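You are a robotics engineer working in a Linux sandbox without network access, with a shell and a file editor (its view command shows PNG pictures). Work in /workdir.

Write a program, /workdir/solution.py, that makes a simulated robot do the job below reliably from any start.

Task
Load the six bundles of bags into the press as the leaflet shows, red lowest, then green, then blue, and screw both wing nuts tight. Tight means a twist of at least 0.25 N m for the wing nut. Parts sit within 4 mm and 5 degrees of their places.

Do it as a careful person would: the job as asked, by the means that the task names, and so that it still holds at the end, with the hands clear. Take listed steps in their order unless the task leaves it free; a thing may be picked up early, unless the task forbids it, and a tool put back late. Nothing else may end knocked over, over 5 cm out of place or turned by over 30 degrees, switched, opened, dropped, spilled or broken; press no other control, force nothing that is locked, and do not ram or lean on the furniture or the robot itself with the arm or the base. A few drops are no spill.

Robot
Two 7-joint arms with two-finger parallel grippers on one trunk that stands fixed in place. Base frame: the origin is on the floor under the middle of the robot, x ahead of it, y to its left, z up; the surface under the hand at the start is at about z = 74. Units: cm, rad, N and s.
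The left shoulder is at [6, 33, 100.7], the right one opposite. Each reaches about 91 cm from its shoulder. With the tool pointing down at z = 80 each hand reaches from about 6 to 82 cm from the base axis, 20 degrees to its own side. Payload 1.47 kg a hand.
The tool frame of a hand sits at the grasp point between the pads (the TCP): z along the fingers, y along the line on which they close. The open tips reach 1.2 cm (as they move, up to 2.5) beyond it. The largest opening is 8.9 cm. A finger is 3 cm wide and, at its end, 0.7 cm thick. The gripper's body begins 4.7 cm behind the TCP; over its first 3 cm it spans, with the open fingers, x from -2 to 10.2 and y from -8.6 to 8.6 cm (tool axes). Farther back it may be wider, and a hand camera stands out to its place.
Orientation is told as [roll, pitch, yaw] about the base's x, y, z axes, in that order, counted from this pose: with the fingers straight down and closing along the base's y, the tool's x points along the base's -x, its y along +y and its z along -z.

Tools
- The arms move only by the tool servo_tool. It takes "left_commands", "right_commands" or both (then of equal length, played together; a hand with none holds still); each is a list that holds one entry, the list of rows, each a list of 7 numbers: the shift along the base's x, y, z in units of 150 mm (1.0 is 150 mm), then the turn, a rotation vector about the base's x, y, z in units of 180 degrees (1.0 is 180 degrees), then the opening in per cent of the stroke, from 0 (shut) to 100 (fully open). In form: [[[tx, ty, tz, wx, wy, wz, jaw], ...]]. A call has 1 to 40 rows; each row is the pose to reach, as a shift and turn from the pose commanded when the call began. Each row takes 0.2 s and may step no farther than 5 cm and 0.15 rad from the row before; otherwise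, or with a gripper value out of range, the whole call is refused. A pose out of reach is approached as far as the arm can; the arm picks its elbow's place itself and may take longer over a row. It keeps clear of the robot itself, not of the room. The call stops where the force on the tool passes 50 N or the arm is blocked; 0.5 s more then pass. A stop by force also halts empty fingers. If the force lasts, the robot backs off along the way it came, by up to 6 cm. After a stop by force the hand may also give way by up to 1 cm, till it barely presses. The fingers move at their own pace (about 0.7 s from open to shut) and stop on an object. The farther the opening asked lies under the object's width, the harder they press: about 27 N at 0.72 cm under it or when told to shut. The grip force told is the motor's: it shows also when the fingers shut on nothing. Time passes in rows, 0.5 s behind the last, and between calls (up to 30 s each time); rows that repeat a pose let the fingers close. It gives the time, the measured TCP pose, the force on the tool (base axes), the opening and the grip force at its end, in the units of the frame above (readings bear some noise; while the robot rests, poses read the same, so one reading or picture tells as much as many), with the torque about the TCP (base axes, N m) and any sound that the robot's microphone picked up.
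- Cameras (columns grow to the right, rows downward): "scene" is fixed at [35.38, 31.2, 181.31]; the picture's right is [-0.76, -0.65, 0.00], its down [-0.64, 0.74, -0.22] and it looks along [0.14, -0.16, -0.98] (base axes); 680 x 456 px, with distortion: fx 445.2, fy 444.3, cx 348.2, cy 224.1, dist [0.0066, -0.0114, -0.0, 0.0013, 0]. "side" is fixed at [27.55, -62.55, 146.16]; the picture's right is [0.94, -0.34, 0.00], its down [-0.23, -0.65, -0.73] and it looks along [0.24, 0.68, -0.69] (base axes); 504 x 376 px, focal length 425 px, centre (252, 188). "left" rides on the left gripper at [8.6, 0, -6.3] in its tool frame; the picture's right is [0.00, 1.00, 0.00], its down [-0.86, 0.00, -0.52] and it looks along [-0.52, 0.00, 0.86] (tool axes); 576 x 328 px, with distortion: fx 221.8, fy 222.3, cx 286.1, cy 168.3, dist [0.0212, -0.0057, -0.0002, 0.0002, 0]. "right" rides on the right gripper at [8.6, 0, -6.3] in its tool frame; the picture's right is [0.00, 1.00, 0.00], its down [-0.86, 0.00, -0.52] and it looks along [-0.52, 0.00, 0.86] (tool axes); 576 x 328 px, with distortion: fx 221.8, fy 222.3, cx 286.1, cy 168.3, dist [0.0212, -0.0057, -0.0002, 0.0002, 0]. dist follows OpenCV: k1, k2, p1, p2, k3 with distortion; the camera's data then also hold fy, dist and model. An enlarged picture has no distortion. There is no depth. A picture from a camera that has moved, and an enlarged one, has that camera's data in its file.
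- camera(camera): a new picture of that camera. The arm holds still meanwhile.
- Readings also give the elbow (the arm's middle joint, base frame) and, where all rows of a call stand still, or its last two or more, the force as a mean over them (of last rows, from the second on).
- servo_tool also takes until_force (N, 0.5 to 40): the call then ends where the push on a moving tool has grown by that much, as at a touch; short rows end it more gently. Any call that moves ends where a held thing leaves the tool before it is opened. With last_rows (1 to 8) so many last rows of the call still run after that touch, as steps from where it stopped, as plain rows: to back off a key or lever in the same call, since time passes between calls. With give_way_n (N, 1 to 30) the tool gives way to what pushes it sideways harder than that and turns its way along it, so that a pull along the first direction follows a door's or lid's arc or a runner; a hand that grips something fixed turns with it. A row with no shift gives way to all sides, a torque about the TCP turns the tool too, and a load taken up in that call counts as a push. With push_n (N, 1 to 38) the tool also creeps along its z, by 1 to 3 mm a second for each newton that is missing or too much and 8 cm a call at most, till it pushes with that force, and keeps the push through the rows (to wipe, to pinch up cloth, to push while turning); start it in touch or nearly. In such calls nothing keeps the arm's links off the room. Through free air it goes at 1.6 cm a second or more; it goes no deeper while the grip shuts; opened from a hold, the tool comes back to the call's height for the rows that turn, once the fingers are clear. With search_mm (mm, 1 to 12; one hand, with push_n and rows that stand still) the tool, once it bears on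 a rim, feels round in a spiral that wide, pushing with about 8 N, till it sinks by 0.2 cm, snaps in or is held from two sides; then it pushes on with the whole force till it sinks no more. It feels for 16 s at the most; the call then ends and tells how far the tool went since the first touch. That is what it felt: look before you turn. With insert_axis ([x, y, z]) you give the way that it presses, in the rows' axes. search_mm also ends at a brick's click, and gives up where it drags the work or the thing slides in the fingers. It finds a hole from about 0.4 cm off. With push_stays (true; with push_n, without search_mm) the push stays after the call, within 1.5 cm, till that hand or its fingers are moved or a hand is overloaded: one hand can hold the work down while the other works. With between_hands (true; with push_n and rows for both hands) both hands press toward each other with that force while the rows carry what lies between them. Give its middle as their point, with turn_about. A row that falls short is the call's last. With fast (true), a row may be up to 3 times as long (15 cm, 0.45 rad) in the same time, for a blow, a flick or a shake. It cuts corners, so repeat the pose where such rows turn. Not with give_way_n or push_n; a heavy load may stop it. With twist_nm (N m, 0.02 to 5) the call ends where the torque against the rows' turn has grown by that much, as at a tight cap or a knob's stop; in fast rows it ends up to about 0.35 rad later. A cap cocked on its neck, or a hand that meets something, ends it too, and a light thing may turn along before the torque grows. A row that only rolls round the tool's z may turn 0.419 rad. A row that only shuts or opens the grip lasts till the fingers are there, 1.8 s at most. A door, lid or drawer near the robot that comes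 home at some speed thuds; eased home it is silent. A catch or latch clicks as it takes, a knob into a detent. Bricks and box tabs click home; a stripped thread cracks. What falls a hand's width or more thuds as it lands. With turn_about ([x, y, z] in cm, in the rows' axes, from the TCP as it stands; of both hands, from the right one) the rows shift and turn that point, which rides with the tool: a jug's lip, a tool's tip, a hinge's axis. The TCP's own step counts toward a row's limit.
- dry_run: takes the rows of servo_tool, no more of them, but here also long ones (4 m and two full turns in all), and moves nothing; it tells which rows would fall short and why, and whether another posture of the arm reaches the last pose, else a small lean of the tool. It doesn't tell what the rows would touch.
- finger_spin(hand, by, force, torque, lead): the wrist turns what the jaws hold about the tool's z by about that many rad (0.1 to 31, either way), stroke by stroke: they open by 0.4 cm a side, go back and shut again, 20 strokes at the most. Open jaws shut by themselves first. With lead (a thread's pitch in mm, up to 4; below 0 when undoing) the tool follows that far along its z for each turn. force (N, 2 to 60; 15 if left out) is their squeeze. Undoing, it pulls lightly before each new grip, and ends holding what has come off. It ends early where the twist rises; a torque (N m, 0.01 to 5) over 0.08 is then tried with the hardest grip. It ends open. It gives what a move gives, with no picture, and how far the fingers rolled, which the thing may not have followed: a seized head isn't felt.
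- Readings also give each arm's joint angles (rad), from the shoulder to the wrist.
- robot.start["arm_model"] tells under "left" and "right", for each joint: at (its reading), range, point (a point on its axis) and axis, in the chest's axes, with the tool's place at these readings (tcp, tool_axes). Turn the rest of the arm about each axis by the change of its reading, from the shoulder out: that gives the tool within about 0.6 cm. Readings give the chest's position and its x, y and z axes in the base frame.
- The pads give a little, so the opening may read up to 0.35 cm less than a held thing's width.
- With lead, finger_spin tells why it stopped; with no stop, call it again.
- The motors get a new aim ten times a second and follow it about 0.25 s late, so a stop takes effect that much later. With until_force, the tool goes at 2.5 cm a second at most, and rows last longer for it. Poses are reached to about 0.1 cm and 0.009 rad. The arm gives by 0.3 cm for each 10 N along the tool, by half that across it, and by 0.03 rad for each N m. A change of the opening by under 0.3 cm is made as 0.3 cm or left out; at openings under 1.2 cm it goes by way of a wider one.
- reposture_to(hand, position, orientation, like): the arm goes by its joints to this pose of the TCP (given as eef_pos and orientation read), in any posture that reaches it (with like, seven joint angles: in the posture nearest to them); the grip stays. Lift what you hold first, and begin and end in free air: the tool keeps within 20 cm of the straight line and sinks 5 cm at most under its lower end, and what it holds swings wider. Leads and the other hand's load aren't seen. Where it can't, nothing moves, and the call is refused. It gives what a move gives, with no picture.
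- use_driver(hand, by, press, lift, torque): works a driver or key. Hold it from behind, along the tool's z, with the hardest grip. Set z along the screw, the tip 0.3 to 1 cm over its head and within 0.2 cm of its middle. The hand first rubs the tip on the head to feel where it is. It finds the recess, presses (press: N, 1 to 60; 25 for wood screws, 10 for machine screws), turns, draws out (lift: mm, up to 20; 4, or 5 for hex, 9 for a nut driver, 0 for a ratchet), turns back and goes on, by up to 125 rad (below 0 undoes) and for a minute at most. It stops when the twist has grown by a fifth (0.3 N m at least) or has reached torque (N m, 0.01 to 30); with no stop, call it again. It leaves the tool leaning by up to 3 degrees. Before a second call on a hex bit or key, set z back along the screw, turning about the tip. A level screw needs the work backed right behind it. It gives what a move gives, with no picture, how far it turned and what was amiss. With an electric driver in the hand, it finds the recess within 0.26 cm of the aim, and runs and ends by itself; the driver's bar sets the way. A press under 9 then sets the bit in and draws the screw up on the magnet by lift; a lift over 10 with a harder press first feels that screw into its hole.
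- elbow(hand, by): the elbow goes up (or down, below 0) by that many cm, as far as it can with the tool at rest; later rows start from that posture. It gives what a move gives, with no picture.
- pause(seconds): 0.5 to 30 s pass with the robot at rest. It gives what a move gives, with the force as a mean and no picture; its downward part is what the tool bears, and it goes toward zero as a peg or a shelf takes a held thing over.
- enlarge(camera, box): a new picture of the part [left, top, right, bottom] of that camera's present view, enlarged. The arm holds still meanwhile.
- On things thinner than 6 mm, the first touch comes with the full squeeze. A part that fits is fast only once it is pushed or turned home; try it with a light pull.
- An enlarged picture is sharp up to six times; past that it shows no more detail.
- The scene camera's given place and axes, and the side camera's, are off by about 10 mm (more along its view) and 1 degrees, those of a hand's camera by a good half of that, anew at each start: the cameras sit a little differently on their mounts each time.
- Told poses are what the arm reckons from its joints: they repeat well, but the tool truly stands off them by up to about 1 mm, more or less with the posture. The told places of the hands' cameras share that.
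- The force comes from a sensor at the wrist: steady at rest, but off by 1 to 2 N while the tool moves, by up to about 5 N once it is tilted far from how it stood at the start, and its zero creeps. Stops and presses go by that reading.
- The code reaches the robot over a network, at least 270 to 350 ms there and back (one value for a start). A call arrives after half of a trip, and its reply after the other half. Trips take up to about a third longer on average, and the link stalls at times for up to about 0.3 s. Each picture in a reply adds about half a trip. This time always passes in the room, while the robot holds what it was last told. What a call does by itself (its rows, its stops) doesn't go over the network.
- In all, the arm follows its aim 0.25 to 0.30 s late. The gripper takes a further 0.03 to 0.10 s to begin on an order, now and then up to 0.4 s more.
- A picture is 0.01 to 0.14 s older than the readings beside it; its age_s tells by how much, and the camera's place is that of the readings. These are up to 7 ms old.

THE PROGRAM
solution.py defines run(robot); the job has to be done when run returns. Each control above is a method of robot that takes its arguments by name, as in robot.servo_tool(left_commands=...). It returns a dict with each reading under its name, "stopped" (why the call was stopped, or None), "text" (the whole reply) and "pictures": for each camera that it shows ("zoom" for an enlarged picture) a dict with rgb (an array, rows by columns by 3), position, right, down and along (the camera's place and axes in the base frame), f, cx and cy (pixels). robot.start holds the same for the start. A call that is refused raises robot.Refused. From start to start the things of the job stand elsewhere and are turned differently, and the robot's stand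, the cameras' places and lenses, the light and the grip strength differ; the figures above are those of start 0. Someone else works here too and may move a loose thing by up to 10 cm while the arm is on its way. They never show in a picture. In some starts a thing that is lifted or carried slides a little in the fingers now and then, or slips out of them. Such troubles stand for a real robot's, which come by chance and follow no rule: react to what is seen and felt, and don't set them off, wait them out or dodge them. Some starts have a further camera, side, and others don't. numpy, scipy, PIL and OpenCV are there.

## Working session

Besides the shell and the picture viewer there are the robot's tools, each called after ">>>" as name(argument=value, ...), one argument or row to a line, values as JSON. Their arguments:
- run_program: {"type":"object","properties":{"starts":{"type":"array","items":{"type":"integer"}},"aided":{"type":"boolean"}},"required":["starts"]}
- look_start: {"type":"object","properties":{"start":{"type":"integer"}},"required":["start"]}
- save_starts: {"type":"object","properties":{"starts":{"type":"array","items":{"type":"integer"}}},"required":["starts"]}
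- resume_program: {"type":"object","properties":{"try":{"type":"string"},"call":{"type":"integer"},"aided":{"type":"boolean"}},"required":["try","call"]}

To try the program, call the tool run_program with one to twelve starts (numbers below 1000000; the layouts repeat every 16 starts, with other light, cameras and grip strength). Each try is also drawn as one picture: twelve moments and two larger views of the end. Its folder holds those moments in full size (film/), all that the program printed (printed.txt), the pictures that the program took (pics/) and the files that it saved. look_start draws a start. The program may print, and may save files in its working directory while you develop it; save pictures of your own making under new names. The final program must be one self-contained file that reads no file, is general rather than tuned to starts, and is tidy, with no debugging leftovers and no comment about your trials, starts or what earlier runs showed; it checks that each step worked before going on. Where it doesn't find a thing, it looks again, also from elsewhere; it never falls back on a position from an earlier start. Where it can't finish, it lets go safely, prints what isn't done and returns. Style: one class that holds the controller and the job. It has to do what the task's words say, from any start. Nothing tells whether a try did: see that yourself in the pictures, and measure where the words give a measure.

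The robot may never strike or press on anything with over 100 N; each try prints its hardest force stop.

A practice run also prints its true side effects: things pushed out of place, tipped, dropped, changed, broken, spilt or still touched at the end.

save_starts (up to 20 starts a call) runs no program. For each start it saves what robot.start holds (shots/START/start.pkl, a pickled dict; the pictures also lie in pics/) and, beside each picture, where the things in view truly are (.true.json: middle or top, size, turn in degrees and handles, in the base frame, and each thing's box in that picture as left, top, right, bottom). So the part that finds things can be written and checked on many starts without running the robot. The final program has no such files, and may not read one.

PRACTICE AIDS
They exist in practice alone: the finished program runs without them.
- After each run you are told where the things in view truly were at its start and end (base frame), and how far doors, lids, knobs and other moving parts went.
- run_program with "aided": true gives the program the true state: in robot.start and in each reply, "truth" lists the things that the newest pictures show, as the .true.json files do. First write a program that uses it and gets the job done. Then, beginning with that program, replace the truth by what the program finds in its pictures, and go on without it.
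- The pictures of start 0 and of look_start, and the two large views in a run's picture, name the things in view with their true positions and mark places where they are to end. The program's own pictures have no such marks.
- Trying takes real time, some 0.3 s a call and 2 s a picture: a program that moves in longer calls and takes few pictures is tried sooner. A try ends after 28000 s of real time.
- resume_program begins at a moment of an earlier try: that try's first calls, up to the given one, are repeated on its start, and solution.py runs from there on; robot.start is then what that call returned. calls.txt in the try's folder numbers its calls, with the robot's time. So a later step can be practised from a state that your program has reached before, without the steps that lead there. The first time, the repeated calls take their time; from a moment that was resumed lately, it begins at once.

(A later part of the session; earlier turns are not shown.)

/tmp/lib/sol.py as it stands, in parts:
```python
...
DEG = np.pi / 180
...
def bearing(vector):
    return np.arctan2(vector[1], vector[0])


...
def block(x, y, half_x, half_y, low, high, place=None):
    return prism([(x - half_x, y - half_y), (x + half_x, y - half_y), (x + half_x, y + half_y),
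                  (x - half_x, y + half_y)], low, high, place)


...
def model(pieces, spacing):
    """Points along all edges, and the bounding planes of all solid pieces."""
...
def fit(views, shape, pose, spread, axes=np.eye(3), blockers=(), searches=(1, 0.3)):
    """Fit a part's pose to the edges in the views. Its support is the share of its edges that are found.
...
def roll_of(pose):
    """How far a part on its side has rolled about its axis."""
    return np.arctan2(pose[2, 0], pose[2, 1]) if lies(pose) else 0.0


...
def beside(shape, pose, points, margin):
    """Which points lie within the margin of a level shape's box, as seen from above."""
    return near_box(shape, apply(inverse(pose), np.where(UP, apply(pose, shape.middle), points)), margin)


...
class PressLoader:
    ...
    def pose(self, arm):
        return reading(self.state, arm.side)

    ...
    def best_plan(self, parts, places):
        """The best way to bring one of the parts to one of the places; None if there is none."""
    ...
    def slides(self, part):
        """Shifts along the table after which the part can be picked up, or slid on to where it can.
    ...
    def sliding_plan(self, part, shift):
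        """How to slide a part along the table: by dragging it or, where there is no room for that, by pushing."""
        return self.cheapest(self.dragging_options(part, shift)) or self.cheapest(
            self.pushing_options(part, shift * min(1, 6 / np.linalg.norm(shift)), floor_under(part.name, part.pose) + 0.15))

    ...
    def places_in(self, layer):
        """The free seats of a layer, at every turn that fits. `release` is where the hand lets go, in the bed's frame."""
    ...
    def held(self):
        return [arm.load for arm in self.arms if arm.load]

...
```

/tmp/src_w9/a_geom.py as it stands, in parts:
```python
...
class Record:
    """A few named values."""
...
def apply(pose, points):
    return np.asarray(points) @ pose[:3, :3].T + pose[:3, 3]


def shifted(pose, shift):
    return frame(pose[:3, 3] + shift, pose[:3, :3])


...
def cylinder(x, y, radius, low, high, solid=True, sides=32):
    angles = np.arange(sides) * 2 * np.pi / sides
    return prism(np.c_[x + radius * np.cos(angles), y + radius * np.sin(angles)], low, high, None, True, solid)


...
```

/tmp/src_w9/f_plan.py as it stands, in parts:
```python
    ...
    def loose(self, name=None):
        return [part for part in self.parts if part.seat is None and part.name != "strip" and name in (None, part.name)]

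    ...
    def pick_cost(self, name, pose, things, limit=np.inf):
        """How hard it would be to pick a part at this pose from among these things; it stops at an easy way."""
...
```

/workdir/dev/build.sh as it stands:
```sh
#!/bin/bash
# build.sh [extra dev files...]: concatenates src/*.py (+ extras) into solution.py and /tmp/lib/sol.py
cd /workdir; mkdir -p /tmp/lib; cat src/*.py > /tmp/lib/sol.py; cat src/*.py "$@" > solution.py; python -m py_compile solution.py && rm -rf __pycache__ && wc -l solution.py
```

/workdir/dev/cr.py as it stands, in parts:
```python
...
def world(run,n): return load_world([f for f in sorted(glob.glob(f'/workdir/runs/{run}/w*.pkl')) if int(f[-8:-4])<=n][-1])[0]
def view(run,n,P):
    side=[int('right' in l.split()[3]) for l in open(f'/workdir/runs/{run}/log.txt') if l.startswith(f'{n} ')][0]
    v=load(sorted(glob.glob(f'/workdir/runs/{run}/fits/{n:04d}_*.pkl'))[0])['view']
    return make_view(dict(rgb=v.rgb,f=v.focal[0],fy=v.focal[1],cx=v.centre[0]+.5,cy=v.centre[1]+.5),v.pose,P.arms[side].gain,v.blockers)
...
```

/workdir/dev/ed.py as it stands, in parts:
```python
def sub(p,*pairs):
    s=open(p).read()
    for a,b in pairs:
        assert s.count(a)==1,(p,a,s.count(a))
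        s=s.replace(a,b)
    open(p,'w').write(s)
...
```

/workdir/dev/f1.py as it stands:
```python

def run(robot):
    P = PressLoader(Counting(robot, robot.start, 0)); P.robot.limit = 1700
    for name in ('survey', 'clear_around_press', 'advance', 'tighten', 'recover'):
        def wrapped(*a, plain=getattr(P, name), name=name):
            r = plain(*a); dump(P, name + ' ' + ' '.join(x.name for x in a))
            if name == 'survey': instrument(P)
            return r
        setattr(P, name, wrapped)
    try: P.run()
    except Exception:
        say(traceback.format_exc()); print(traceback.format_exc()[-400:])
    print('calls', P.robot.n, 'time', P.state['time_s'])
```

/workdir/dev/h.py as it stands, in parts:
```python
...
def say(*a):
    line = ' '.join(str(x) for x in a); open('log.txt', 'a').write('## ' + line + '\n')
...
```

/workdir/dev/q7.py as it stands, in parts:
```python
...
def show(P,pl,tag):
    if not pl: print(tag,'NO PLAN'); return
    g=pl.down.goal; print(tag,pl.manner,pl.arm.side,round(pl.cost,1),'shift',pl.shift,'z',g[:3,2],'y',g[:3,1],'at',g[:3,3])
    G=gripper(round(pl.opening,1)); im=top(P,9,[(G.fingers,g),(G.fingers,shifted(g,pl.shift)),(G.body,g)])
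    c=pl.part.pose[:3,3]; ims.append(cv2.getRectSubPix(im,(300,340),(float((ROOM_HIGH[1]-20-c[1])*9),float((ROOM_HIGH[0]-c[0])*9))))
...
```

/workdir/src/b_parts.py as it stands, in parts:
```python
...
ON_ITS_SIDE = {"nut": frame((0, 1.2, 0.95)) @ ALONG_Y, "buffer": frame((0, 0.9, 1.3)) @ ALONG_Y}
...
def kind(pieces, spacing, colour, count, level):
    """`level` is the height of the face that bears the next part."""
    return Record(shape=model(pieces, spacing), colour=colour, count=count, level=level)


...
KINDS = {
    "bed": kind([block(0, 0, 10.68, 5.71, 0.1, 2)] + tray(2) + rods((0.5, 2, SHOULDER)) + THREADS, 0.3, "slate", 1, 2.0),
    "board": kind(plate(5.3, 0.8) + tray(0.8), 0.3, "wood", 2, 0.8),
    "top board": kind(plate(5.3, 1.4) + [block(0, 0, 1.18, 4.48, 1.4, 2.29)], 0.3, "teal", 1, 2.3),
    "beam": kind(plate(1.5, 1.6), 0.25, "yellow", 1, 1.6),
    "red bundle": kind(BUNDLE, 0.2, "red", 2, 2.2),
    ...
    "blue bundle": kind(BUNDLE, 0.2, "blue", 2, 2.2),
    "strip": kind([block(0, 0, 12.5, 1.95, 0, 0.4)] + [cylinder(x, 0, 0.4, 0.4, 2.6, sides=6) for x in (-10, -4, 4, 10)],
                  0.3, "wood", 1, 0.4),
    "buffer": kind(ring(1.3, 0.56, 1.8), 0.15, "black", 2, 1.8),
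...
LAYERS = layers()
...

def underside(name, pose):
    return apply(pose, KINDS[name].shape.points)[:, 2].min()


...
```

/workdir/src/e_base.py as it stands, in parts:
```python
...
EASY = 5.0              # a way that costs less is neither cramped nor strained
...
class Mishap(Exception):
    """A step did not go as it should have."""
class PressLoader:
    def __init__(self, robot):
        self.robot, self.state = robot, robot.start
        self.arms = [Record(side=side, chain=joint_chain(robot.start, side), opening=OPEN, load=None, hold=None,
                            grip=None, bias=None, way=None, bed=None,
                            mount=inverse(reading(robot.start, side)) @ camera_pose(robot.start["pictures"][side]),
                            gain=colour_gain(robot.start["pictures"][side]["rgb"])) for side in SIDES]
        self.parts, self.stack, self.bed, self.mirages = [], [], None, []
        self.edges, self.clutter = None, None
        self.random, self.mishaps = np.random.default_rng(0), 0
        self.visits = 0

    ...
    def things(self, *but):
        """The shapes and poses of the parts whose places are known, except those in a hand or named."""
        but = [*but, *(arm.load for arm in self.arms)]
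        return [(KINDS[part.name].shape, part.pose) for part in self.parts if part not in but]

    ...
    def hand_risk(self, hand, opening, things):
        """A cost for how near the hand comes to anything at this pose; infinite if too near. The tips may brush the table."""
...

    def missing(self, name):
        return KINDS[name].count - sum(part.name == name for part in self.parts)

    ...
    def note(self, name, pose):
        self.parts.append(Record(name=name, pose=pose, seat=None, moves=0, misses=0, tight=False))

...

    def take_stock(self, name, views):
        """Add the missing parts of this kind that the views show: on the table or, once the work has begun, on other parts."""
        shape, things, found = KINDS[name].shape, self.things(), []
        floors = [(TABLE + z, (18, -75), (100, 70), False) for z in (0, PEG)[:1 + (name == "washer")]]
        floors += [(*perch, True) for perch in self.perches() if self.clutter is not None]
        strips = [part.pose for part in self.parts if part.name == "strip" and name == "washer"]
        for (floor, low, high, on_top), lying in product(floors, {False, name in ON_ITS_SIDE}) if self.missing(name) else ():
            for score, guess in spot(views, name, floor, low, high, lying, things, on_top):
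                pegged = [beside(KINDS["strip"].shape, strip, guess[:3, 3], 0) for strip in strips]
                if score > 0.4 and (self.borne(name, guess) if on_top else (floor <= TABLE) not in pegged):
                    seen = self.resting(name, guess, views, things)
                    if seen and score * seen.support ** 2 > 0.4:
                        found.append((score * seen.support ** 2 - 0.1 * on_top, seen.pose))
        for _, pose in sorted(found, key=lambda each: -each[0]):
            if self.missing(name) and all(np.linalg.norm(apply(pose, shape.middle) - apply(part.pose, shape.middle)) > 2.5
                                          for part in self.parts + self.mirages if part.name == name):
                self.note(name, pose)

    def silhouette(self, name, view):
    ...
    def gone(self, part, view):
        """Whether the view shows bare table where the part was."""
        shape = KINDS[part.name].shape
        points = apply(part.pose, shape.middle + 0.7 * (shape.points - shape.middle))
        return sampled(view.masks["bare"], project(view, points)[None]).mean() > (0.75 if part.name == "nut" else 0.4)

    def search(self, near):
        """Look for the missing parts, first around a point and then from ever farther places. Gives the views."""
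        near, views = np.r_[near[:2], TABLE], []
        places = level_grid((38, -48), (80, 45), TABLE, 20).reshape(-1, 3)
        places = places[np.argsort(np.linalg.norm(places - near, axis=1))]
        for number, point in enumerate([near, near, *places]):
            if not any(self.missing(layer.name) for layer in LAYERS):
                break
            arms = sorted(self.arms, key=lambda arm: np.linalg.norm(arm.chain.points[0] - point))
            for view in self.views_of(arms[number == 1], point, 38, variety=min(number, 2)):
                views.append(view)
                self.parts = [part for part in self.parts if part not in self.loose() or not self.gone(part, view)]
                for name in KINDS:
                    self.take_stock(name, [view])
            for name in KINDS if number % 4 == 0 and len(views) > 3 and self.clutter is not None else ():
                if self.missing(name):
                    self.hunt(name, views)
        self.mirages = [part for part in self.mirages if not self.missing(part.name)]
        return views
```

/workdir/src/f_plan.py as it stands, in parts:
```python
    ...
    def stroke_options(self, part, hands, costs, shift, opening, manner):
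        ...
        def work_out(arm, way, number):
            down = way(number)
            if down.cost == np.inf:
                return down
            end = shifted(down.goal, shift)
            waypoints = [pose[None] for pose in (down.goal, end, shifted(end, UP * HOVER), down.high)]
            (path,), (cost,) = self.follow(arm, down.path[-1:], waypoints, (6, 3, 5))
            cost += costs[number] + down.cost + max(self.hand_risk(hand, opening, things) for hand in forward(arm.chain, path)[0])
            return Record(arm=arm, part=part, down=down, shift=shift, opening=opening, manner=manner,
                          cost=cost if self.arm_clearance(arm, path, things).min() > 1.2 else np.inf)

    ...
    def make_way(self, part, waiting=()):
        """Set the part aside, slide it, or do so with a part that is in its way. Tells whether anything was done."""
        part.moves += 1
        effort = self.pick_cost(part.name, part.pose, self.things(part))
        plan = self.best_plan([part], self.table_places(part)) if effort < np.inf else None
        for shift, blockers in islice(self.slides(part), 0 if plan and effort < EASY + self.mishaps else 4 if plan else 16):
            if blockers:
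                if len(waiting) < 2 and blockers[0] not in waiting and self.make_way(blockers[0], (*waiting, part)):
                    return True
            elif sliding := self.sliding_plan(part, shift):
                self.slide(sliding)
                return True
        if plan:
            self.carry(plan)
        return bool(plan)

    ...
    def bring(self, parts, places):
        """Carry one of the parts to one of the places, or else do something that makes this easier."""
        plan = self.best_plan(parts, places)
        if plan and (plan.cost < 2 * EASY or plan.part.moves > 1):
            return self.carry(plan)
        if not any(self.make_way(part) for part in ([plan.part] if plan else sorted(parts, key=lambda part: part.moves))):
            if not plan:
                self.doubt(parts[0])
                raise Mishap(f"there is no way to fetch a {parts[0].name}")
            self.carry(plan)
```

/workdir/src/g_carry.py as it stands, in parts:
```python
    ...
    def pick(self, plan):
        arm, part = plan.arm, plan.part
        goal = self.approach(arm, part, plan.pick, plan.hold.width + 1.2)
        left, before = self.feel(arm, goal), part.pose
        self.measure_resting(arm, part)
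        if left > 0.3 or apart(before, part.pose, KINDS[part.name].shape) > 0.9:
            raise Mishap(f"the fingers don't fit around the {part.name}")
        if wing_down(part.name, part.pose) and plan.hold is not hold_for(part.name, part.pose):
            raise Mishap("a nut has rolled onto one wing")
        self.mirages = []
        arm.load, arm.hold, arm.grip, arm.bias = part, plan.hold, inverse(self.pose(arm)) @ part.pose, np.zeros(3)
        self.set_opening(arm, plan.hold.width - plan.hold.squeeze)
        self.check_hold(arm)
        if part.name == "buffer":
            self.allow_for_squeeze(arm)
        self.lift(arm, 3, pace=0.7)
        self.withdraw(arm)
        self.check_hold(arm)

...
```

```bash
cd /workdir; cat dev/cr.py | head -60; cat dev/h.py | head -90; sed -n 150,279p src/a_geom.py
```

```text
from util import *
import sol; sol.say=print
def world(run,n): return load_world([f for f in sorted(glob.glob(f'/workdir/runs/{run}/w*.pkl')) if int(f[-8:-4])<=n][-1])[0]
def view(run,n,P):
    side=[int('right' in l.split()[3]) for l in open(f'/workdir/runs/{run}/log.txt') if l.startswith(f'{n} ')][0]
    v=load(sorted(glob.glob(f'/workdir/runs/{run}/fits/{n:04d}_*.pkl'))[0])['view']
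    return make_view(dict(rgb=v.rgb,f=v.focal[0],fy=v.focal[1],cx=v.centre[0]+.5,cy=v.centre[1]+.5),v.pose,P.arms[side].gain,v.blockers)
if __name__=='__main__':
  ims=[]
  for run,name,calls in (('022_start37','nut',(570,580,603)),('022_start36','board',(242,245,277))):
    for n in calls:
        P=world(run,n); v=view(run,n,P); part=P.loose(name)[0]; t=time.time()
        r=P.resting(name,part.pose,[v],P.things(part)); print(run,n,round(r.support,2),apply(r.pose,KINDS[name].shape.middle),r.pose[2,:3],round(time.time()-t,1))
        ims.append(draw(v,[(KINDS[name].shape,r.pose)],1)[:,80:500])
    part.pose=r.pose; L=[l for l in LAYERS if l.name==name][-1]; t=time.time()
    pl=P.best_plan([part],P.places_in(L)); print('plan',pl and (pl.cost,pl.pick.goal[:3,2],pl.put.goal[:3,2]),time.time()-t)
  cv2.imwrite('/tmp/a.png',grid(ims,3))


# ---- dev harness: logs calls and fits, dumps the world after each step
import pickle, time, traceback, os, sys, json
np.set_printoptions(precision=2, suppress=True, linewidth=170)
TN={'press bed':'bed','press board':'board','top board':'top board','press beam':'beam','red banded bundle':'red bundle','green banded bundle':'green bundle','blue banded bundle':'blue bundle','rubber buffer':'buffer','washer':'washer','wing nut':'nut'}
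class Counting:
    limit = 1100
    def __init__(s, robot, start, n): s.r, s.start, s.n, s.truth, s.Refused, s.quiet = robot, start, n, None, robot.Refused, True
    def __getattr__(s, k):
        f = getattr(s.r, k)
        def g(**kw):
            try: r = f(**kw)
            except s.Refused as e:
                say('REFUSED', k, e, {a: np.round(b, 2).tolist() if not isinstance(b, str) else b for a, b in kw.items() if 'commands' not in a}); raise
            s.n += 1
            if s.n > s.limit: raise RuntimeError('call limit')
            if 'truth' in r and r['truth']: s.truth = r['truth']
            opts = {a: b for a, b in kw.items() if 'commands' not in a and a not in ('position', 'orientation', 'like')}
            side = kw.get('hand') or ('left' if 'left_commands' in kw else 'right')
            line = f"{s.n} {k} {opts}"
            if side + '_eef_pos' in r:
                line += f" t={r['time_s']} {side[0]} p={np.array(r[side+'_eef_pos'])} F={np.array(r[side+'_ft_force'])} T={np.array(r[side+'_ft_torque'])} gap={r[side+'_finger_gap']} g={r[side+'_grip_force']}"
            if r.get('stopped'): line += f" STOP {r['stopped']}"
            extra = [l for l in r.get('text', '').split('\n') if l and not l.startswith(('left_', 'right_', 'time_s', 'chest'))]
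            open('log.txt', 'a').write(line + '\n' + ''.join('      | ' + l[:300] + '\n' for l in extra if k not in ('camera', 'enlarge')))
            return r
        return g
def say(*a):
    line = ' '.join(str(x) for x in a); open('log.txt', 'a').write('## ' + line + '\n')
def ft(P, arm): return np.array(P.state[arm.side + '_ft_force']), np.array(P.state[arm.side + '_ft_torque'])
def p6(T): return f'{T[:3,3]} {np.degrees(turn_of(T[:3,:3])).round(1)}'
import types
def convert(x, to, memo):
    if id(x) in memo: return memo[id(x)]
    if isinstance(x, (Record, types.SimpleNamespace)):
        y = memo[id(x)] = to(); vars(y).update({k: convert(v, to, memo) for k, v in vars(x).items()}); return y
    if type(x) in (list, tuple): return type(x)(convert(v, to, memo) for v in x)
    if type(x) is dict: return {k: convert(v, to, memo) for k, v in x.items()}
    return x
def save(obj, path): pickle.dump(convert(obj, types.SimpleNamespace, {}), open(path, 'wb'))
def load(path): return convert(pickle.load(open(path, 'rb')), Record, {})
def dump(P, tag=''):
    d = {k: v for k, v in P.__dict__.items() if k != 'robot' and not callable(v)}
    if d['clutter'] is not None: d['clutter'] = d['clutter'].astype(np.float16)
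    d['state'] = {k: v for k, v in d['state'].items() if k != 'pictures'}
    save(dict(world=d, start={k: v if k != 'pictures' else {n: {a: b[:] if a == 'x' else b if a != 'rgb' else np.zeros(b.shape[:2] + (0,)) for a, b in pic.items()} for n, pic in v.items()} for k, v in P.robot.start.items()}), f'w{P.robot.n:04d}.pkl')
    say('dump', P.robot.n, tag)
def restore(robot, path, n):
    D = load(path)
    P = PressLoader.__new__(PressLoader); P.__dict__.update(D['world'])
    for a in P.arms:
        vars(a).setdefault('bed', P.bed.pose)
    vars(P).setdefault('mirages', []); P.random, P.mishaps = np.random.default_rng(0), 0; P.clutter = P.clutter.astype(float)
    P.robot = Counting(robot, D['start'], n)
    P.state = P.robot.pause(seconds=0.5)
    return P
def instrument(P, keep=True):
    global fit
    plain = fit
    def logged(views, shape, pose, spread, axes=np.eye(3), blockers=(), searches=(1, 0.3)):
        r = plain(views, shape, pose, spread, axes, blockers, searches)
        name = next((k for k, v in KINDS.items() if v.shape is shape), 'rods')
        mid = apply(r.pose, shape.middle); t = ''
        tr = [x for x in (P.robot.truth or []) if TN.get(x.get('name')) == name and 'centre' in x]
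        if tr:
            x = min(tr, key=lambda x: np.linalg.norm(np.array(x['centre']) - mid))
            t = f" vs truth {mid - np.array(x['centre'])} yaw {np.degrees(bearing(r.pose[:3,0])):.1f}/{x.get('yaw')}"
        say(f'fit {name} sup {r.support:.2f} n {r.points} moved {mid - apply(pose, shape.middle)} {np.degrees(turn_of(r.pose[:3,:3] @ pose[:3,:3].T)).round(1)}{t}')
        if keep:
            os.makedirs('fits', exist_ok=True); v = views[0]
            k = len(os.listdir('fits'))
            save(dict(view=Record(rgb=v.rgb, focal=v.focal, centre=v.centre, pose=v.pose, blockers=v.blockers), name=name, pose=pose, spread=spread, axes=axes, blockers=list(blockers), result=r), f'fits/{P.robot.n:04d}_{k}.pkl')
        return r
    fit = logged
def fill(P, layers):
    for layer in layers:
        fails = 0
        for _ in range(16):
            if not P.free_seats(layer): break
            try:
                P.advance(layer); dump(P, layer.name); P.mishaps = 0
            except Mishap as e:
                say('MISHAP', e); print(P.robot.n, 'MISHAP', e); fails += 1; P.mishaps += 1
                if fails > 5: raise
                P.recover(); dump(P, 'recovered')
    return (np.abs(points - shape.middle) < shape.size / 2 + margin).all(-1)


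def hidden(shape, points, eye):
    """Which of the points the shape hides from the eye."""
    rate = (eye - points) @ shape.normals.T
    rate[np.abs(rate) < 1e-9] = 1e-9
    crossing = (shape.offsets - 0.015 - points @ shape.normals.T) / rate
    enter = np.maximum.reduceat(np.where(rate < 0, crossing, 0), shape.firsts, axis=1)
    leave = np.minimum.reduceat(np.where(rate > 0, crossing, 1), shape.firsts, axis=1)
    return (np.maximum(enter, 0) < np.minimum(leave, 1)).any(1)


# ---------------------------------------------------------------- measuring in pictures

def project(view, points):
    local = apply(inverse(view.pose), points)
    return local[..., :2] / np.maximum(local[..., 2:], 1e-3) * view.focal + view.centre


def in_sight(view, points, blockers):
    """Which points lie within the picture and behind none of the (shape, pose) blockers."""
    pixels = project(view, points)
    seen = ((pixels > 3) & (pixels < np.array(view.rgb.shape[1::-1]) - 4)).all(1)
    for shape, pose in blockers:
        back = inverse(pose)
        seen[seen] = ~hidden(shape, apply(back, points[seen]), apply(back, view.pose[:3, 3]))
    return seen


def outline_in_view(view, shape, pose, axes, blockers):
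    """The visible edge points, and how they move across their edges with the part's pose."""
    sight = apply(inverse(pose), view.pose[:3, 3]) - shape.points
    front1, front2 = (sight * shape.face1).sum(1) > 0, (sight * shape.face2).sum(1) > 0
    chosen = np.flatnonzero(np.where(shape.sharp, front1 | front2, front1 ^ front2))
    chosen = chosen[in_sight(view, apply(pose, shape.points[chosen]), [(shape, pose), *view.blockers, *blockers])]
    world = apply(pose, shape.points[chosen])
    pixels = project(view, world)
    along = project(view, world + 0.02 * shape.tangents[chosen] @ pose[:3, :3].T) - pixels
    along /= np.linalg.norm(along, axis=1)[:, None] + 1e-12
    across = np.c_[-along[:, 1], along[:, 0]]
    local = apply(inverse(view.pose), world)
    gain = across * view.focal / local[:, 2:]
    gain = np.c_[gain, -(gain * local[:, :2]).sum(1) / local[:, 2]]
    pull = gain @ view.pose[:3, :3].T
    slopes = np.c_[pull @ axes, np.cross(world - apply(pose, shape.middle), pull) @ axes]
    return Record(view=view, pixels=pixels, along=along, across=across, slopes=slopes)


def edge_profiles(outline, stride, reach):
    """Colour contrast across each edge point, at 2 * reach + 1 places that lie `stride` pixels apart."""
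    image = cv2.GaussianBlur(outline.view.rgb.astype(np.float32), (0, 0), max(0.8, 0.7 * stride))
    steps = np.arange(-reach - 1, reach + 2)[:, None] * stride
    colours = 0
    for side in (-1.5, 0, 1.5):
        at = (outline.pixels + side * outline.along)[:, None] + outline.across[:, None] * steps
        colours = colours + cv2.remap(image, at.astype(np.float32), None, cv2.INTER_CUBIC,
                                      borderMode=cv2.BORDER_REPLICATE) / 3
    contrast = np.linalg.norm(colours[:, 2:] - colours[:, :-2], axis=2) / min(1.0, stride)
    peaks = contrast == ndimage.maximum_filter1d(contrast, 3, axis=1)
    peaks[:, [0, -1]] = False
    return contrast, np.where(peaks & (contrast > 6), contrast / (contrast + 20), 0)


def search_edges(outlines, spread):
    """The step, within the spread, that lays most of the model's edges on edges of the pictures."""
    reach, tables, slopes = 40, [], []
    for outline in outlines:
        stride = max(0.7, 2.2 * np.median(np.linalg.norm(outline.slopes * spread, axis=1)) / reach)
        tables.append(edge_profiles(outline, stride, reach)[1])
        slopes.append(outline.slopes * spread / stride)
    random = np.random.default_rng(0)
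    some = random.permutation(sum(map(len, tables)))[:700]
    table, slopes = np.concatenate(tables)[some], np.concatenate(slopes)[some].astype(np.float32)
    steps = random.normal(0, 0.8, (3000, len(spread)))
    steps[0] = 0
    scale = np.median(np.linalg.norm(slopes, axis=1)) + 1e-6
    for width in (4, 3, 2, 1.5, 1.2, 1):
        bell = -0.5 * (np.arange(-10, 11) / width) ** 2
        soft = np.exp(ndimage.grey_dilation(np.log(table + 1e-6), structure=bell[None]))
        soft[:, 0] = soft[:, -1] = soft.mean(1)
        places = np.clip(np.rint(steps.astype(np.float32) @ slopes.T).astype(int) + reach, 0, 2 * reach)
        scores = soft[np.arange(len(soft)), places].mean(1) - 0.003 * (steps ** 2).sum(1)
        best = steps[np.argsort(-scores)[:60]]
        steps = np.r_[best, np.repeat(best, 25, 0) + random.normal(0, 0.7 * width / scale, (1500, len(spread)))]
    return best[0] * spread


def settle_edges(outlines, spread, so_far, width):
    """A robust least-squares step onto the nearest edges, and the share of points that then lie on one."""
    misses, weights, slopes = [], [], []
    for outline in outlines:
        grain = max(1.0, outline.view.focal[0] / 600)
        reach, rows = int(2 * width * grain) + 2, np.arange(len(outline.pixels))
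        contrast, peaks = edge_profiles(outline, 0.5, reach)
        liking = peaks * np.exp(-0.5 * (np.arange(-reach, reach + 1) / (0.6 * reach)) ** 2)
        at = np.clip(liking.argmax(1), 1, 2 * reach - 1)
        before, here, after = (contrast[rows, at + k] for k in (-1, 0, 1))
        fraction = np.clip(0.5 * (before - after) / np.minimum(before - 2 * here + after, -1e-6), -0.5, 0.5)
        misses.append(0.5 * (at - reach + fraction) / grain)
        weights.append(peaks[rows, at])
        slopes.append(outline.slopes * spread / grain)
    miss, weight, slope = map(np.concatenate, (misses, weights, slopes))
    step = np.zeros(len(spread))
    for _ in range(6):
        trust = weight / (1 + ((miss - slope @ step) / (0.5 * width)) ** 2) ** 2
        step = np.linalg.solve(slope.T @ (slope * trust[:, None]) + np.eye(len(spread)),
                               slope.T @ (trust * miss) - so_far / spread)
    return step * spread, np.mean((np.abs(miss - slope @ step) < 1.2) & (weight > 0))


def fit(views, shape, pose, spread, axes=np.eye(3), blockers=(), searches=(1, 0.3)):
    """Fit a part's pose to the edges in the views. Its support is the share of its edges that are found.

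    The spread tells how far off the three shifts and three turns, along `axes`, may be.
    """
    spread, so_far, support, points = np.array(spread, float), np.zeros(6), 0.0, 0
    for share, width in [(share, None) for share in searches] + [(None, width) for width in (3, 2, 1.5)]:
        outlines = [outline_in_view(view, shape, pose, axes, blockers) for view in views]
        outlines = [outline for outline in outlines if len(outline.pixels) > 10]
        points = sum(len(outline.pixels) for outline in outlines)
        if not outlines:
            return Record(pose=pose, support=0.0, points=0)
        if share:
            step = search_edges(outlines, spread * share)
        else:
            step, support = settle_edges(outlines, spread, so_far, width)
        so_far += step
        pose = shifted(turned(pose, axes @ step[3:], apply(pose, shape.middle)), axes @ step[:3])
    return Record(pose=pose, support=support, points=points)
```

```bash
cd /workdir; dev/build.sh dev/h.py dev/f1.py; cd dev; cat > z1.py <<'E'
from cr import *
run='029_start108'
P=world(run,480)
strip=[p for p in P.parts if p.name=='strip'][0]
print(strip.pose[:3,3], np.degrees(bearing(strip.pose[:3,0])))
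V=[view(run,n,P) for n in (480,484,487,511,514)]
V0=[view(run,n,P) for n in (389,392,469)]
for vs,lab in ((V,'after'),(V0,'before')):
  for th in (0.4,0.6,0.8,1.0):
    for hw in (1.85,1.95,2.05):
      sh=model([block(0,0,12.5,hw,0,th)],0.3)
      r=fit(vs,sh,strip.pose,[1,1,0.01,.01*DEG,.01*DEG,6*DEG],searches=(1,.5,.2))
      print(lab,th,hw,round(r.support,3),r.points,r.pose[:3,3],np.degrees(bearing(r.pose[:3,0])).round(1))
E
python z1.py
```

```text
2133 solution.py
[ 74.194 -14.543  74.02 ] 90.06271646419214
after 0.4 1.85 0.491 544 [ 72.937 -12.581  74.018] 84.2
after 0.4 1.95 0.642 558 [ 73.05  -12.843  74.022] 84.4
after 0.4 2.05 0.683 562 [ 73.134 -12.851  74.025] 84.4
after 0.6 1.85 0.573 557 [ 72.941 -12.736  74.023] 84.4
after 0.6 1.95 0.539 659 [ 72.782 -15.77   74.027] 84.6
after 0.6 2.05 0.75 567 [ 73.112 -12.753  74.024] 84.3
after 0.8 1.85 0.459 665 [ 72.601 -15.836  74.019] 84.2
after 0.8 1.95 0.618 649 [ 72.775 -15.33   74.021] 84.2
after 0.8 2.05 0.793 569 [ 73.116 -12.655  74.023] 84.2
after 1.0 1.85 0.437 648 [ 72.65  -15.336  74.02 ] 84.2
after 1.0 1.95 0.766 560 [ 73.03  -12.566  74.014] 84.1
after 1.0 2.05 0.768 565 [ 73.116 -12.574  74.019] 84.3
before 0.4 1.85 0.6 235 [ 74.165 -14.696  74.021] 89.4
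before 0.4 1.95 0.657 239 [ 74.164 -14.697  74.02 ] 90.3
before 0.4 2.05 0.701 244 [ 74.16  -14.693  74.019] 90.6
before 0.6 1.85 0.603 237 [ 74.178 -14.656  74.019] 89.6
before 0.6 1.95 0.668 241 [ 74.169 -14.657  74.021] 90.6
before 0.6 2.05 0.669 245 [ 74.232 -14.657  74.019] 90.8
before 0.8 1.85 0.603 239 [ 74.182 -14.649  74.02 ] 89.7
before 0.8 1.95 0.721 244 [ 74.191 -14.651  74.021] 90.6
before 0.8 2.05 0.725 233 [ 74.278 -14.646  74.019] 90.6
before 1.0 1.85 0.66 238 [ 74.193 -14.638  74.02 ] 89.9
before 1.0 1.95 0.668 241 [ 74.192 -14.647  74.019] 90.6
before 1.0 2.05 0.659 232 [ 74.285 -14.64   74.019] 90.6
```

```bash
cd /workdir; cp -r src /tmp/src_w10; cat dev/ed.py; cd dev; python - <<'E'
from ed import sub
sub('/workdir/src/b_parts.py',
('''kind([block(0, 0, 12.5, 1.95, 0, 0.4)] + [cylinder(x, 0, 0.4, 0.4, 2.6, sides=6) for x in (-10, -4, 4, 10)],
                  0.3, "wood", 1, 0.4),''','''kind([block(0, 0, 12.5, 2, 0, 0.8)] + [cylinder(x, 0, 0.4, 0.8, 2.6, sides=6) for x in (-10, -4, 4, 10)],
                  0.3, "wood", 1, 0.8),'''))
sub('/workdir/src/e_base.py',
('moves=0, misses=0, tight','moves=0, snags=0, misses=0, tight'),
('''    def take_stock(self, name, views):
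        """Add the missing parts of this kind that the views show: on the table or, once the work has begun, on other parts."""
''','''    def sightings(self, name, views):
        """Where the views show parts of this kind, best first: on the table or, once the work has begun, on other parts."""
'''),
('''{False, name in ON_ITS_SIDE}) if self.missing(name) else ():''','''{False, name in ON_ITS_SIDE}):'''),
('''        for _, pose in sorted(found, key=lambda each: -each[0]):
            if self.missing(name) and all(np.linalg.norm(apply(pose, shape.middle) - apply(part.pose, shape.middle)) > 2.5
                                          for part in self.parts + self.mirages if part.name == name):
                self.note(name, pose)
''','''        return [pose for _, pose in sorted(found, key=lambda each: -each[0])]

    def take_stock(self, name, views):
        """Add the missing parts of this kind that the views show."""
        for pose in self.sightings(name, views) if self.missing(name) else ():
            if self.missing(name) and all(strayed(part, pose) > 2.5 for part in self.parts + self.mirages if part.name == name):
                self.note(name, pose)

    def look_over(self, near, view):
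        """Put right the places of the things around a point, which a hand or a falling part may have shifted."""
        for part in [part for part in self.unseated() if beside(KINDS[part.name].shape, part.pose, near, 6)]:
            self.parts.remove(part)
            poses = [pose for pose in self.sightings(part.name, [view]) if strayed(part, pose) < 1 + 0.4 * KINDS[part.name].shape.radius]
            if poses and strayed(part, poses[0]) > 0.6:
                say("look_over", part.name, part.pose[:3, 3], poses[0][:3, 3])
                part.pose = poses[0]
            self.parts.append(part)
'''),
('''    def missing(self, name):''','''    def unseated(self):
        return [part for part in self.parts if part.seat is None and part not in self.held()]

    def missing(self, name):'''),
('''            if not any(self.missing(layer.name) for layer in LAYERS):
                break
''','''            if number and not any(self.missing(layer.name) for layer in LAYERS):
                break
'''),
('''                self.parts = [part for part in self.parts if part not in self.loose() or not self.gone(part, view)]
''','''                self.parts = [part for part in self.parts if part not in self.unseated() or not self.gone(part, view)]
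                if len(views) == 1 and self.clutter is not None:
                    self.look_over(near, view)
'''))
sub('/workdir/src/b_parts.py',
('''def underside(name, pose):''','''def strayed(part, pose):
    """How far the middle of a part would be from where it is, at this pose."""
    return np.linalg.norm(apply(pose - part.pose, KINDS[part.name].shape.middle))


def underside(name, pose):'''))
sub('/workdir/src/f_plan.py',
('''            return Record(arm=arm, part=part, down=down, shift=shift''','''            if manner == "pinch":
                cost += max(self.hand_risk(down.goal, gap, things) for gap in np.linspace(2.4, opening, 3))
            return Record(arm=arm, part=part, down=down, shift=shift'''),
('''        effort = self.pick_cost(part.name, part.pose, self.things(part))
        plan''','''        effort = self.pick_cost(part.name, part.pose, self.things(part)) if part.snags < 2 else np.inf
        plan'''),
('''        if plan and (plan.cost < 2 * EASY or plan.part.moves > 1):''','''        if plan and plan.part.snags < 2 and (plan.cost < 2 * EASY or plan.part.moves > 1):'''))
sub('/workdir/src/g_carry.py',
('''KINDS[part.name].shape) > 0.9:
            raise Mishap(f"the fingers don't fit''','''KINDS[part.name].shape) > 0.9:
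            part.snags += 1
            raise Mishap(f"the fingers don't fit'''),
('''        self.mirages = []
''','''        self.mirages, part.snags = [], 0
'''))
E
grep -n "def apply" -A6 ../src/a_geom.py; grep -n "def apart" -A6 ../src/a_geom.py; cat q11.py; cat util.py | head -60
```

```text
def sub(p,*pairs):
    s=open(p).read()
    for a,b in pairs:
        assert s.count(a)==1,(p,a,s.count(a))
        s=s.replace(a,b)
    open(p,'w').write(s)
def cut(p,a,b,new):
    s=open(p).read(); i=s.index(a); j=s.index(b,i) if b else len(s); open(p,'w').write(s[:i]+new+s[j:])
55:def apply(pose, points):
56-    return np.asarray(points) @ pose[:3, :3].T + pose[:3, 3]
57-
58-
59-def shifted(pose, shift):
60-    return frame(pose[:3, 3] + shift, pose[:3, :3])
61-
68:def apart(a, b, shape):
69-    """How far the points of a shape move, at the most, between two poses."""
70-    return np.linalg.norm(apply(a, shape.points) - apply(b, shape.points), axis=1).max()
71-
72-
73-def bearing(vector):
74-    return np.arctan2(vector[1], vector[0])
from vw import *
import re
for st in range(48,58):
    run=f'023_start{st}'; L=open(f'/workdir/runs/{run}/log.txt').read()
    m=re.findall(r'## dump (\d+) advance washer',L)
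    if not m: continue
    P=world(run,int(m[-1])); out=[]
    for p in P.parts: vars(p).setdefault('moves',0)
    nut=P.loose('nut')[0]; t=time.time()
    nut.pose=flat(*nut.pose[:3,3],st)@NUT_RESTS[int(sys.argv[1])]
    pl=P.best_plan([nut],P.places_in(LAYERS[-1])); out.append(('own',nut.pose[:2,3].round(), pl and round(pl.cost,1)))
    tp=P.best_plan([nut],P.table_places(nut)); out.append(('aside',tp and round(tp.cost,1)))
    if tp:
        nut.pose=tp.place.pose
        pl=P.best_plan([nut],P.places_in(LAYERS[-1])); out.append(('then',pl and round(pl.cost,1), pl and np.degrees(np.arccos(-pl.put.goal[2,2])).round()))
    print(st,P.bed.pose[:2,3],out,round(time.time()-t))
import sys,pickle,glob,json,time
sys.path.insert(0,'/tmp/lib')
from sol import *
np.set_printoptions(precision=3,suppress=True,linewidth=170)
def mkv(pic,D=np.eye(4)):
    img=pic['rgb']; fy=pic.get('fy',pic['f'])
    if pic.get('dist') is not None:
        K=np.array([[pic['f'],0,pic['cx']-.5],[0,fy,pic['cy']-.5],[0,0,1]])
        mx,my=cv2.initUndistortRectifyMap(K,np.array(pic['dist'],float),None,K,img.shape[1::-1],cv2.CV_32FC1)
        img=cv2.remap(img,mx,my,cv2.INTER_CUBIC,borderMode=cv2.BORDER_REPLICATE)
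    told=frame(pic['position'],Rotation.from_matrix(np.c_[pic['right'],pic['down'],pic['along']]).as_matrix())
    return Record(rgb=img,focal=np.array([pic['f'],fy]),centre=np.array([pic['cx'],pic['cy']])-.5,told=told,pose=told@D,blockers=[])
def draw(v,items,sc=1,blockers=()):
    im=cv2.resize(v.rgb[:,:,::-1],None,fx=sc,fy=sc,interpolation=cv2.INTER_CUBIC).copy()
    for m,T in items:
        for u in (outline_in_view(v,m,T,np.eye(3),blockers).pixels+.5)*sc:
            im[max(0,int(u[1]-.5)):int(u[1]+1.5),max(0,int(u[0]-.5)):int(u[0]+1.5)]=(255,0,255)
    return im
def grid(ims,cols):
    H=max(i.shape[0] for i in ims); W=max(i.shape[1] for i in ims)
    M=np.zeros(((len(ims)+cols-1)//cols*H,cols*W,3),np.uint8)
    for k,i in enumerate(ims): M[k//cols*H:k//cols*H+i.shape[0],k%cols*W:k%cols*W+i.shape[1]]=i
    return M
def ps(T): return f'{T[:3,3]} {np.degrees(Rotation.from_matrix(T[:3,:3]).as_euler("xyz")).round(2)}'
def p6(T): return f'{T[:3,3]} {np.degrees(turn_of(T[:3,:3])).round(2)}'
NAMES={'press bed':'bed','press board':'board','top board':'top board','press beam':'beam','red banded bundle':'red bundle','green banded bundle':'green bundle','blue banded bundle':'blue bundle','rubber buffer':'buffer','washer':'washer','wing nut':'nut'}
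import types
def convert(x, to, memo):
    if id(x) in memo: return memo[id(x)]
    if isinstance(x, (Record, types.SimpleNamespace)):
        y = memo[id(x)] = to(); vars(y).update({k: convert(v, to, memo) for k, v in vars(x).items()}); return y
    if type(x) in (list, tuple): return type(x)(convert(v, to, memo) for v in x)
    if type(x) is dict: return {k: convert(v, to, memo) for k, v in x.items()}
    return x
def save(obj, path): pickle.dump(convert(obj, types.SimpleNamespace, {}), open(path, 'wb'))
def load(path): return convert(pickle.load(open(path, 'rb')), Record, {})
def load_world(path):
    D=load(path)
    P=PressLoader.__new__(PressLoader); P.__dict__.update(D['world']); P.robot=Record(start=D.get('start')); vars(P).setdefault('mirages',[]); P.random,P.mishaps=np.random.default_rng(0),0; P.clutter=P.clutter.astype(float); [vars(p).setdefault(k,0) for p in P.parts for k in ('moves','misses')]; [vars(a).setdefault('bed',P.bed.pose) for a in P.arms]
    return P,D
def top(P,sc=3.6,extra=()):
    H=(P.clutter<0).sum(2)
    im=cv2.applyColorMap(np.clip(H*5,0,255).astype(np.uint8),cv2.COLORMAP_JET); im[H==0]=255
    im=cv2.resize(im[::-1,::-1],None,fx=sc,fy=sc,interpolation=cv2.INTER_NEAREST).copy()
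    px=lambda p: np.c_[(ROOM_HIGH[1]-.5-p[:,1])*sc,(ROOM_HIGH[0]-.5-p[:,0])*sc].astype(np.int32)
    col=dict(slate=(120,100,80),wood=(100,170,220),teal=(150,150,0),yellow=(0,210,230),red=(0,0,255),green=(0,170,0),blue=(255,0,0),black=(0,0,0),white=(160,160,160),brass=(0,110,170))
    for p in P.parts:
        for h in KINDS[p.name].shape.hulls: cv2.fillConvexPoly(im,cv2.convexHull(px(apply(p.pose,h))),col[KINDS[p.name].colour])
    for sh,T in extra:
        for h in sh.hulls: cv2.polylines(im,[cv2.convexHull(px(apply(T,h)))],True,(255,0,255))
    for e in P.edges:
        n=e[:3]; t=np.cross(UP,n); a=px(np.array([n*e[3]-200*t,n*e[3]+200*t])); cv2.line(im,tuple(map(int,a[0])),tuple(map(int,a[1])),(0,0,0))
    return im[:,int(20*sc):]
def remask(P,views):
    out=[]
    for k,v in enumerate(views):
        arm=P.arms[getattr(v,'arm',int(k>=len(views)//2))]
        w=make_view(dict(rgb=v.rgb,f=v.focal[0],fy=v.focal[1],cx=v.centre[0]+.5,cy=v.centre[1]+.5),v.pose,arm.gain,v.blockers); out.append(w)
    return out
```

```bash
cd /workdir; sed -i "s/('moves','misses')/('moves','misses','snags')/" dev/util.py; dev/build.sh dev/h.py dev/f1.py; cd dev; python names.py; cat > z2.py <<'E'
from cr import *
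run='029_start108'
P=world(run,480); v=view(run,480,P)
t=time.time(); nut=P.loose('nut')[0]
P.look_over(nut.pose[:3,3],v); print(time.time()-t,[(p.name,p.pose[:3,3]) for p in P.unseated()])
L=LAYERS[-1]
pl=P.best_plan([nut],P.places_in(L)); print('plan after',pl and pl.cost)
P=world(run,464); nut=P.loose('nut')[0]; print(nut.pose[:3,3],np.degrees(roll_of(nut.pose)))
pl=P.best_plan([nut],P.places_in(L)); print('plan before',pl and pl.cost, P.pick_cost('nut',nut.pose,P.things(nut)))
for shift,bl in islice(P.slides(nut),6):
    t=time.time(); s=P.sliding_plan(nut,shift); print(shift,bl,s and (s.manner,round(s.cost,1),s.down.goal[:3,3],s.down.goal[:3,1],s.down.goal[:3,2]),round(time.time()-t,1))
E
python z2.py
```

```text
2159 solution.py
unknown self attrs set()
unused methods {'__getattr__', '__init__'}
undefined set()
unused {None, 'json', '_', 'time', 'restore', 'ft', 'fill', 'sys', 'p6'}
look_over strip [ 74.194 -14.543  74.02 ] [ 73.089 -12.596  74.021]
14.516774892807007 [('strip', array([ 73.089, -12.596,  74.021])), ('nut', array([ 67.965, -26.573,  74.946]))]
plan after None
[ 71.618 -26.384  74.947] 16.49734263852105
plan before None inf
[-2.244  1.102  0.   ] [] ('pinch', np.float64(4.3), array([ 70.061, -25.892,  76.949]), array([ 0.433, -0.902,  0.   ]), array([ 0.637,  0.306, -0.707])) 0.8
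[-2.5   0.05  0.  ] [] ('pinch', np.float64(4.2), array([ 70.061, -25.892,  76.949]), array([ 0.433, -0.902,  0.   ]), array([ 0.637,  0.306, -0.707])) 0.7
[-2.286 -1.011  0.   ] [] ('pinch', np.float64(4.2), array([ 70.061, -25.892,  76.949]), array([ 0.433, -0.902,  0.   ]), array([ 0.637,  0.306, -0.707])) 0.8
[-3.137  3.894  0.   ] [] ('pinch', np.float64(4.6), array([ 69.602, -25.638,  76.82 ]), array([ 0.055, -0.999,  0.   ]), array([ 0.797,  0.044, -0.602])) 0.8
[-4.488  2.203  0.   ] [] ('pinch', np.float64(4.6), array([ 70.061, -25.892,  76.949]), array([ 0.433, -0.902,  0.   ]), array([ 0.637,  0.306, -0.707])) 0.8
[-4.999  0.1    0.   ] [] ('pinch', np.float64(4.4), array([ 70.061, -25.892,  76.949]), array([ 0.433, -0.902,  0.   ]), array([ 0.637,  0.306, -0.707])) 0.8
```

>>> run_program(
  starts=[108,124],
)

```text
start 108: the program ran to its end; ended at 1698 s after 758 calls; force stops 0; side effects: none; picture: runs/031_start108/film.png
truly, at the start (base frame, cm): press bed middle [64.5, 8.8, 83.1], turned -89.0 degrees; red banded bundle middle [65.1, 44.1, 75.1], turned -71.0 degrees; red banded bundle middle [56.6, -19.0, 75.1], turned -157.0 degrees; press board middle [46.7, 32.9, 74.8], turned 9.0 degrees; green banded bundle middle [58.3, -7.1, 75.1], turned -94.0 degrees; green banded bundle middle [65.0, 34.4, 75.1], turned -90.0 degrees; press board middle [41.8, -10.6, 74.8], turned -108.0 degrees; blue banded bundle middle [65.7, 27.5, 75.1], turned -94.0 degrees; blue banded bundle middle [56.8, -32.8, 75.1], turned -136.0 degrees; top board middle [39.1, 10.8, 75.1], turned -175.0 degrees; press beam middle [74.3, 34.1, 74.8], turned -91.0 degrees; rubber buffer middle [54.0, 16.2, 74.9], turned 70.0 degrees; rubber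 buffer middle [73.7, 2.3, 74.9], turned -85.0 degrees; washer middle [74.1, -4.7, 75.9], turned -90.0 degrees; washer middle [74.2, -10.7, 75.9], turned -90.0 degrees; wing nut middle [70.8, -26.2, 74.9], turned -137.0 degrees
truly, at the end (base frame, cm): press bed middle [64.5, 8.8, 83.1], turned -89.0 degrees; red banded bundle middle [64.6, 5.2, 77.1], turned -89.0 degrees; red banded bundle middle [64.4, 12.4, 77.1], turned -89.0 degrees; press board middle [64.5, 8.8, 81.9], turned 91.0 degrees; green banded bundle middle [64.5, 12.4, 80.0], turned -90.0 degrees; green banded bundle middle [64.6, 5.2, 80.0], turned -89.0 degrees; press board middle [64.5, 8.8, 79.0], turned -89.0 degrees; blue banded bundle middle [64.4, 12.5, 82.9], turned -89.0 degrees; blue banded bundle middle [64.6, 5.1, 83.0], turned -89.0 degrees; top board middle [64.4, 8.8, 85.2], turned -89.0 degrees; press beam middle [64.5, 8.8, 87.1], turned -89.0 degrees; rubber buffer middle [64.5, 0.0, 88.9], turned 98.0 degrees; rubber buffer middle [64.2, 17.6, 88.8], turned 54.0 degrees; washer middle [64.2, 17.7, 89.9], turned -138.0 degrees; washer middle [64.6, 0.0, 89.9], turned -83.0 degrees; wing nut middle [64.3, 17.6, 91.2], turned -46.0 degrees
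Trouble: a nut has rolled onto one wing.
Trouble: the nut has shifted in the fingers.
The press is loaded and both wing nuts are tight.
calls 756 time 1697.9

start 124: the program ran to its end; ended at 1610 s after 715 calls; force stops 0; side effects: none; picture: runs/031_start124/film.png
truly, at the start (base frame, cm): press bed middle [64.5, 8.8, 83.1], turned -89.0 degrees; red banded bundle middle [65.1, 44.1, 75.1], turned -71.0 degrees; red banded bundle middle [56.6, -19.0, 75.1], turned -157.0 degrees; press board middle [46.7, 32.9, 74.8], turned 9.0 degrees; green banded bundle middle [58.3, -7.1, 75.1], turned -94.0 degrees; green banded bundle middle [65.0, 34.4, 75.1], turned -90.0 degrees; press board middle [41.8, -10.6, 74.8], turned -108.0 degrees; blue banded bundle middle [65.7, 27.5, 75.1], turned -94.0 degrees; blue banded bundle middle [56.8, -32.8, 75.1], turned -136.0 degrees; top board middle [39.1, 10.8, 75.1], turned -175.0 degrees; press beam middle [74.3, 34.1, 74.8], turned -91.0 degrees; rubber buffer middle [54.0, 16.2, 74.9], turned 70.0 degrees; rubber buffer middle [73.7, 2.3, 74.9], turned -85.0 degrees; washer middle [74.1, -4.7, 75.9], turned -90.0 degrees; washer middle [74.2, -10.7, 75.9], turned -90.0 degrees; wing nut middle [70.8, -26.2, 74.9], turned -137.0 degrees
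truly, at the end (base frame, cm): press bed middle [64.5, 8.8, 83.1], turned -90.0 degrees; red banded bundle middle [64.6, 5.1, 77.1], turned -90.0 degrees; red banded bundle middle [64.6, 12.5, 77.1], turned -90.0 degrees; press board middle [64.5, 8.7, 81.9], turned -90.0 degrees; green banded bundle middle [64.5, 12.5, 80.0], turned -90.0 degrees; green banded bundle middle [64.5, 5.3, 80.0], turned -90.0 degrees; press board middle [64.5, 8.9, 79.0], turned -90.0 degrees; blue banded bundle middle [64.5, 5.1, 83.0], turned -90.0 degrees; blue banded bundle middle [64.5, 12.4, 83.0], turned -90.0 degrees; top board middle [64.5, 8.7, 85.2], turned 90.0 degrees; press beam middle [64.5, 8.8, 87.2], turned 90.0 degrees; rubber buffer middle [64.6, 0.0, 88.9], turned 97.0 degrees; rubber buffer middle [64.4, 17.6, 88.8], turned 80.0 degrees; washer middle [64.5, 17.6, 89.9], turned -137.0 degrees; washer middle [64.5, 0.0, 89.9], turned -144.0 degrees; wing nut middle [64.5, 17.6, 91.2], turned -52.0 degrees
Trouble: a nut has rolled onto one wing.
Trouble: the nut has shifted in the fingers.
The press is loaded and both wing nuts are tight.
calls 714 time 1609.4
```

```bash
cd /workdir; for r in 031_start108 031_start124; do echo == $r; n=$(grep -n "dump .* advance washer" runs/$r/log.txt | tail -1 | sed 's/.*dump \([0-9]*\).*/\1/'); W=150 dev/lg $r $n $((n+140)) | grep "MISHAP\|dump\|look_over\|seat\|height"; done
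```

```text
== 031_start108
## dump 412 advance washer
## height -0.2
## dump 431 advance nut
## MISHAP a nut has rolled onto one wing
## dump 446 recover 
## height 0.48
## height -0.13
## seat nut 0.92 210 [-0.05 0.04 -0.27] 0.5
## dump 477 advance nut
## dump 493 advance nut
## dump 508 advance nut
## MISHAP the nut has shifted in the fingers
## dump 523 recover 
## height -0.11
## seat nut 0.84 257 [-0.01 0.02 -0.23] 0.2
## dump 541 advance nut
## nut height 0.74 turned 0.0
== 031_start124
## dump 391 advance washer
## height -0.27
## dump 410 advance nut
## MISHAP a nut has rolled onto one wing
## dump 424 recover 
## height -0.13
## seat nut 0.85 197 [ 0.07 -0.08 -0.19] 1.1
## dump 453 advance nut
## dump 469 advance nut
## MISHAP the nut has shifted in the fingers
## dump 484 recover 
## height -0.09
## seat nut 0.9 264 [-0.03 -0.07 -0.17] 0.3
## dump 496 advance nut
## nut height 0.77 turned 0.0
## nut height 0.76 turned 0.6
## nut height 0.72 turned 3.76
## nut height 0.64 turned 6.88
## nut height 0.57 turned 10.07
```

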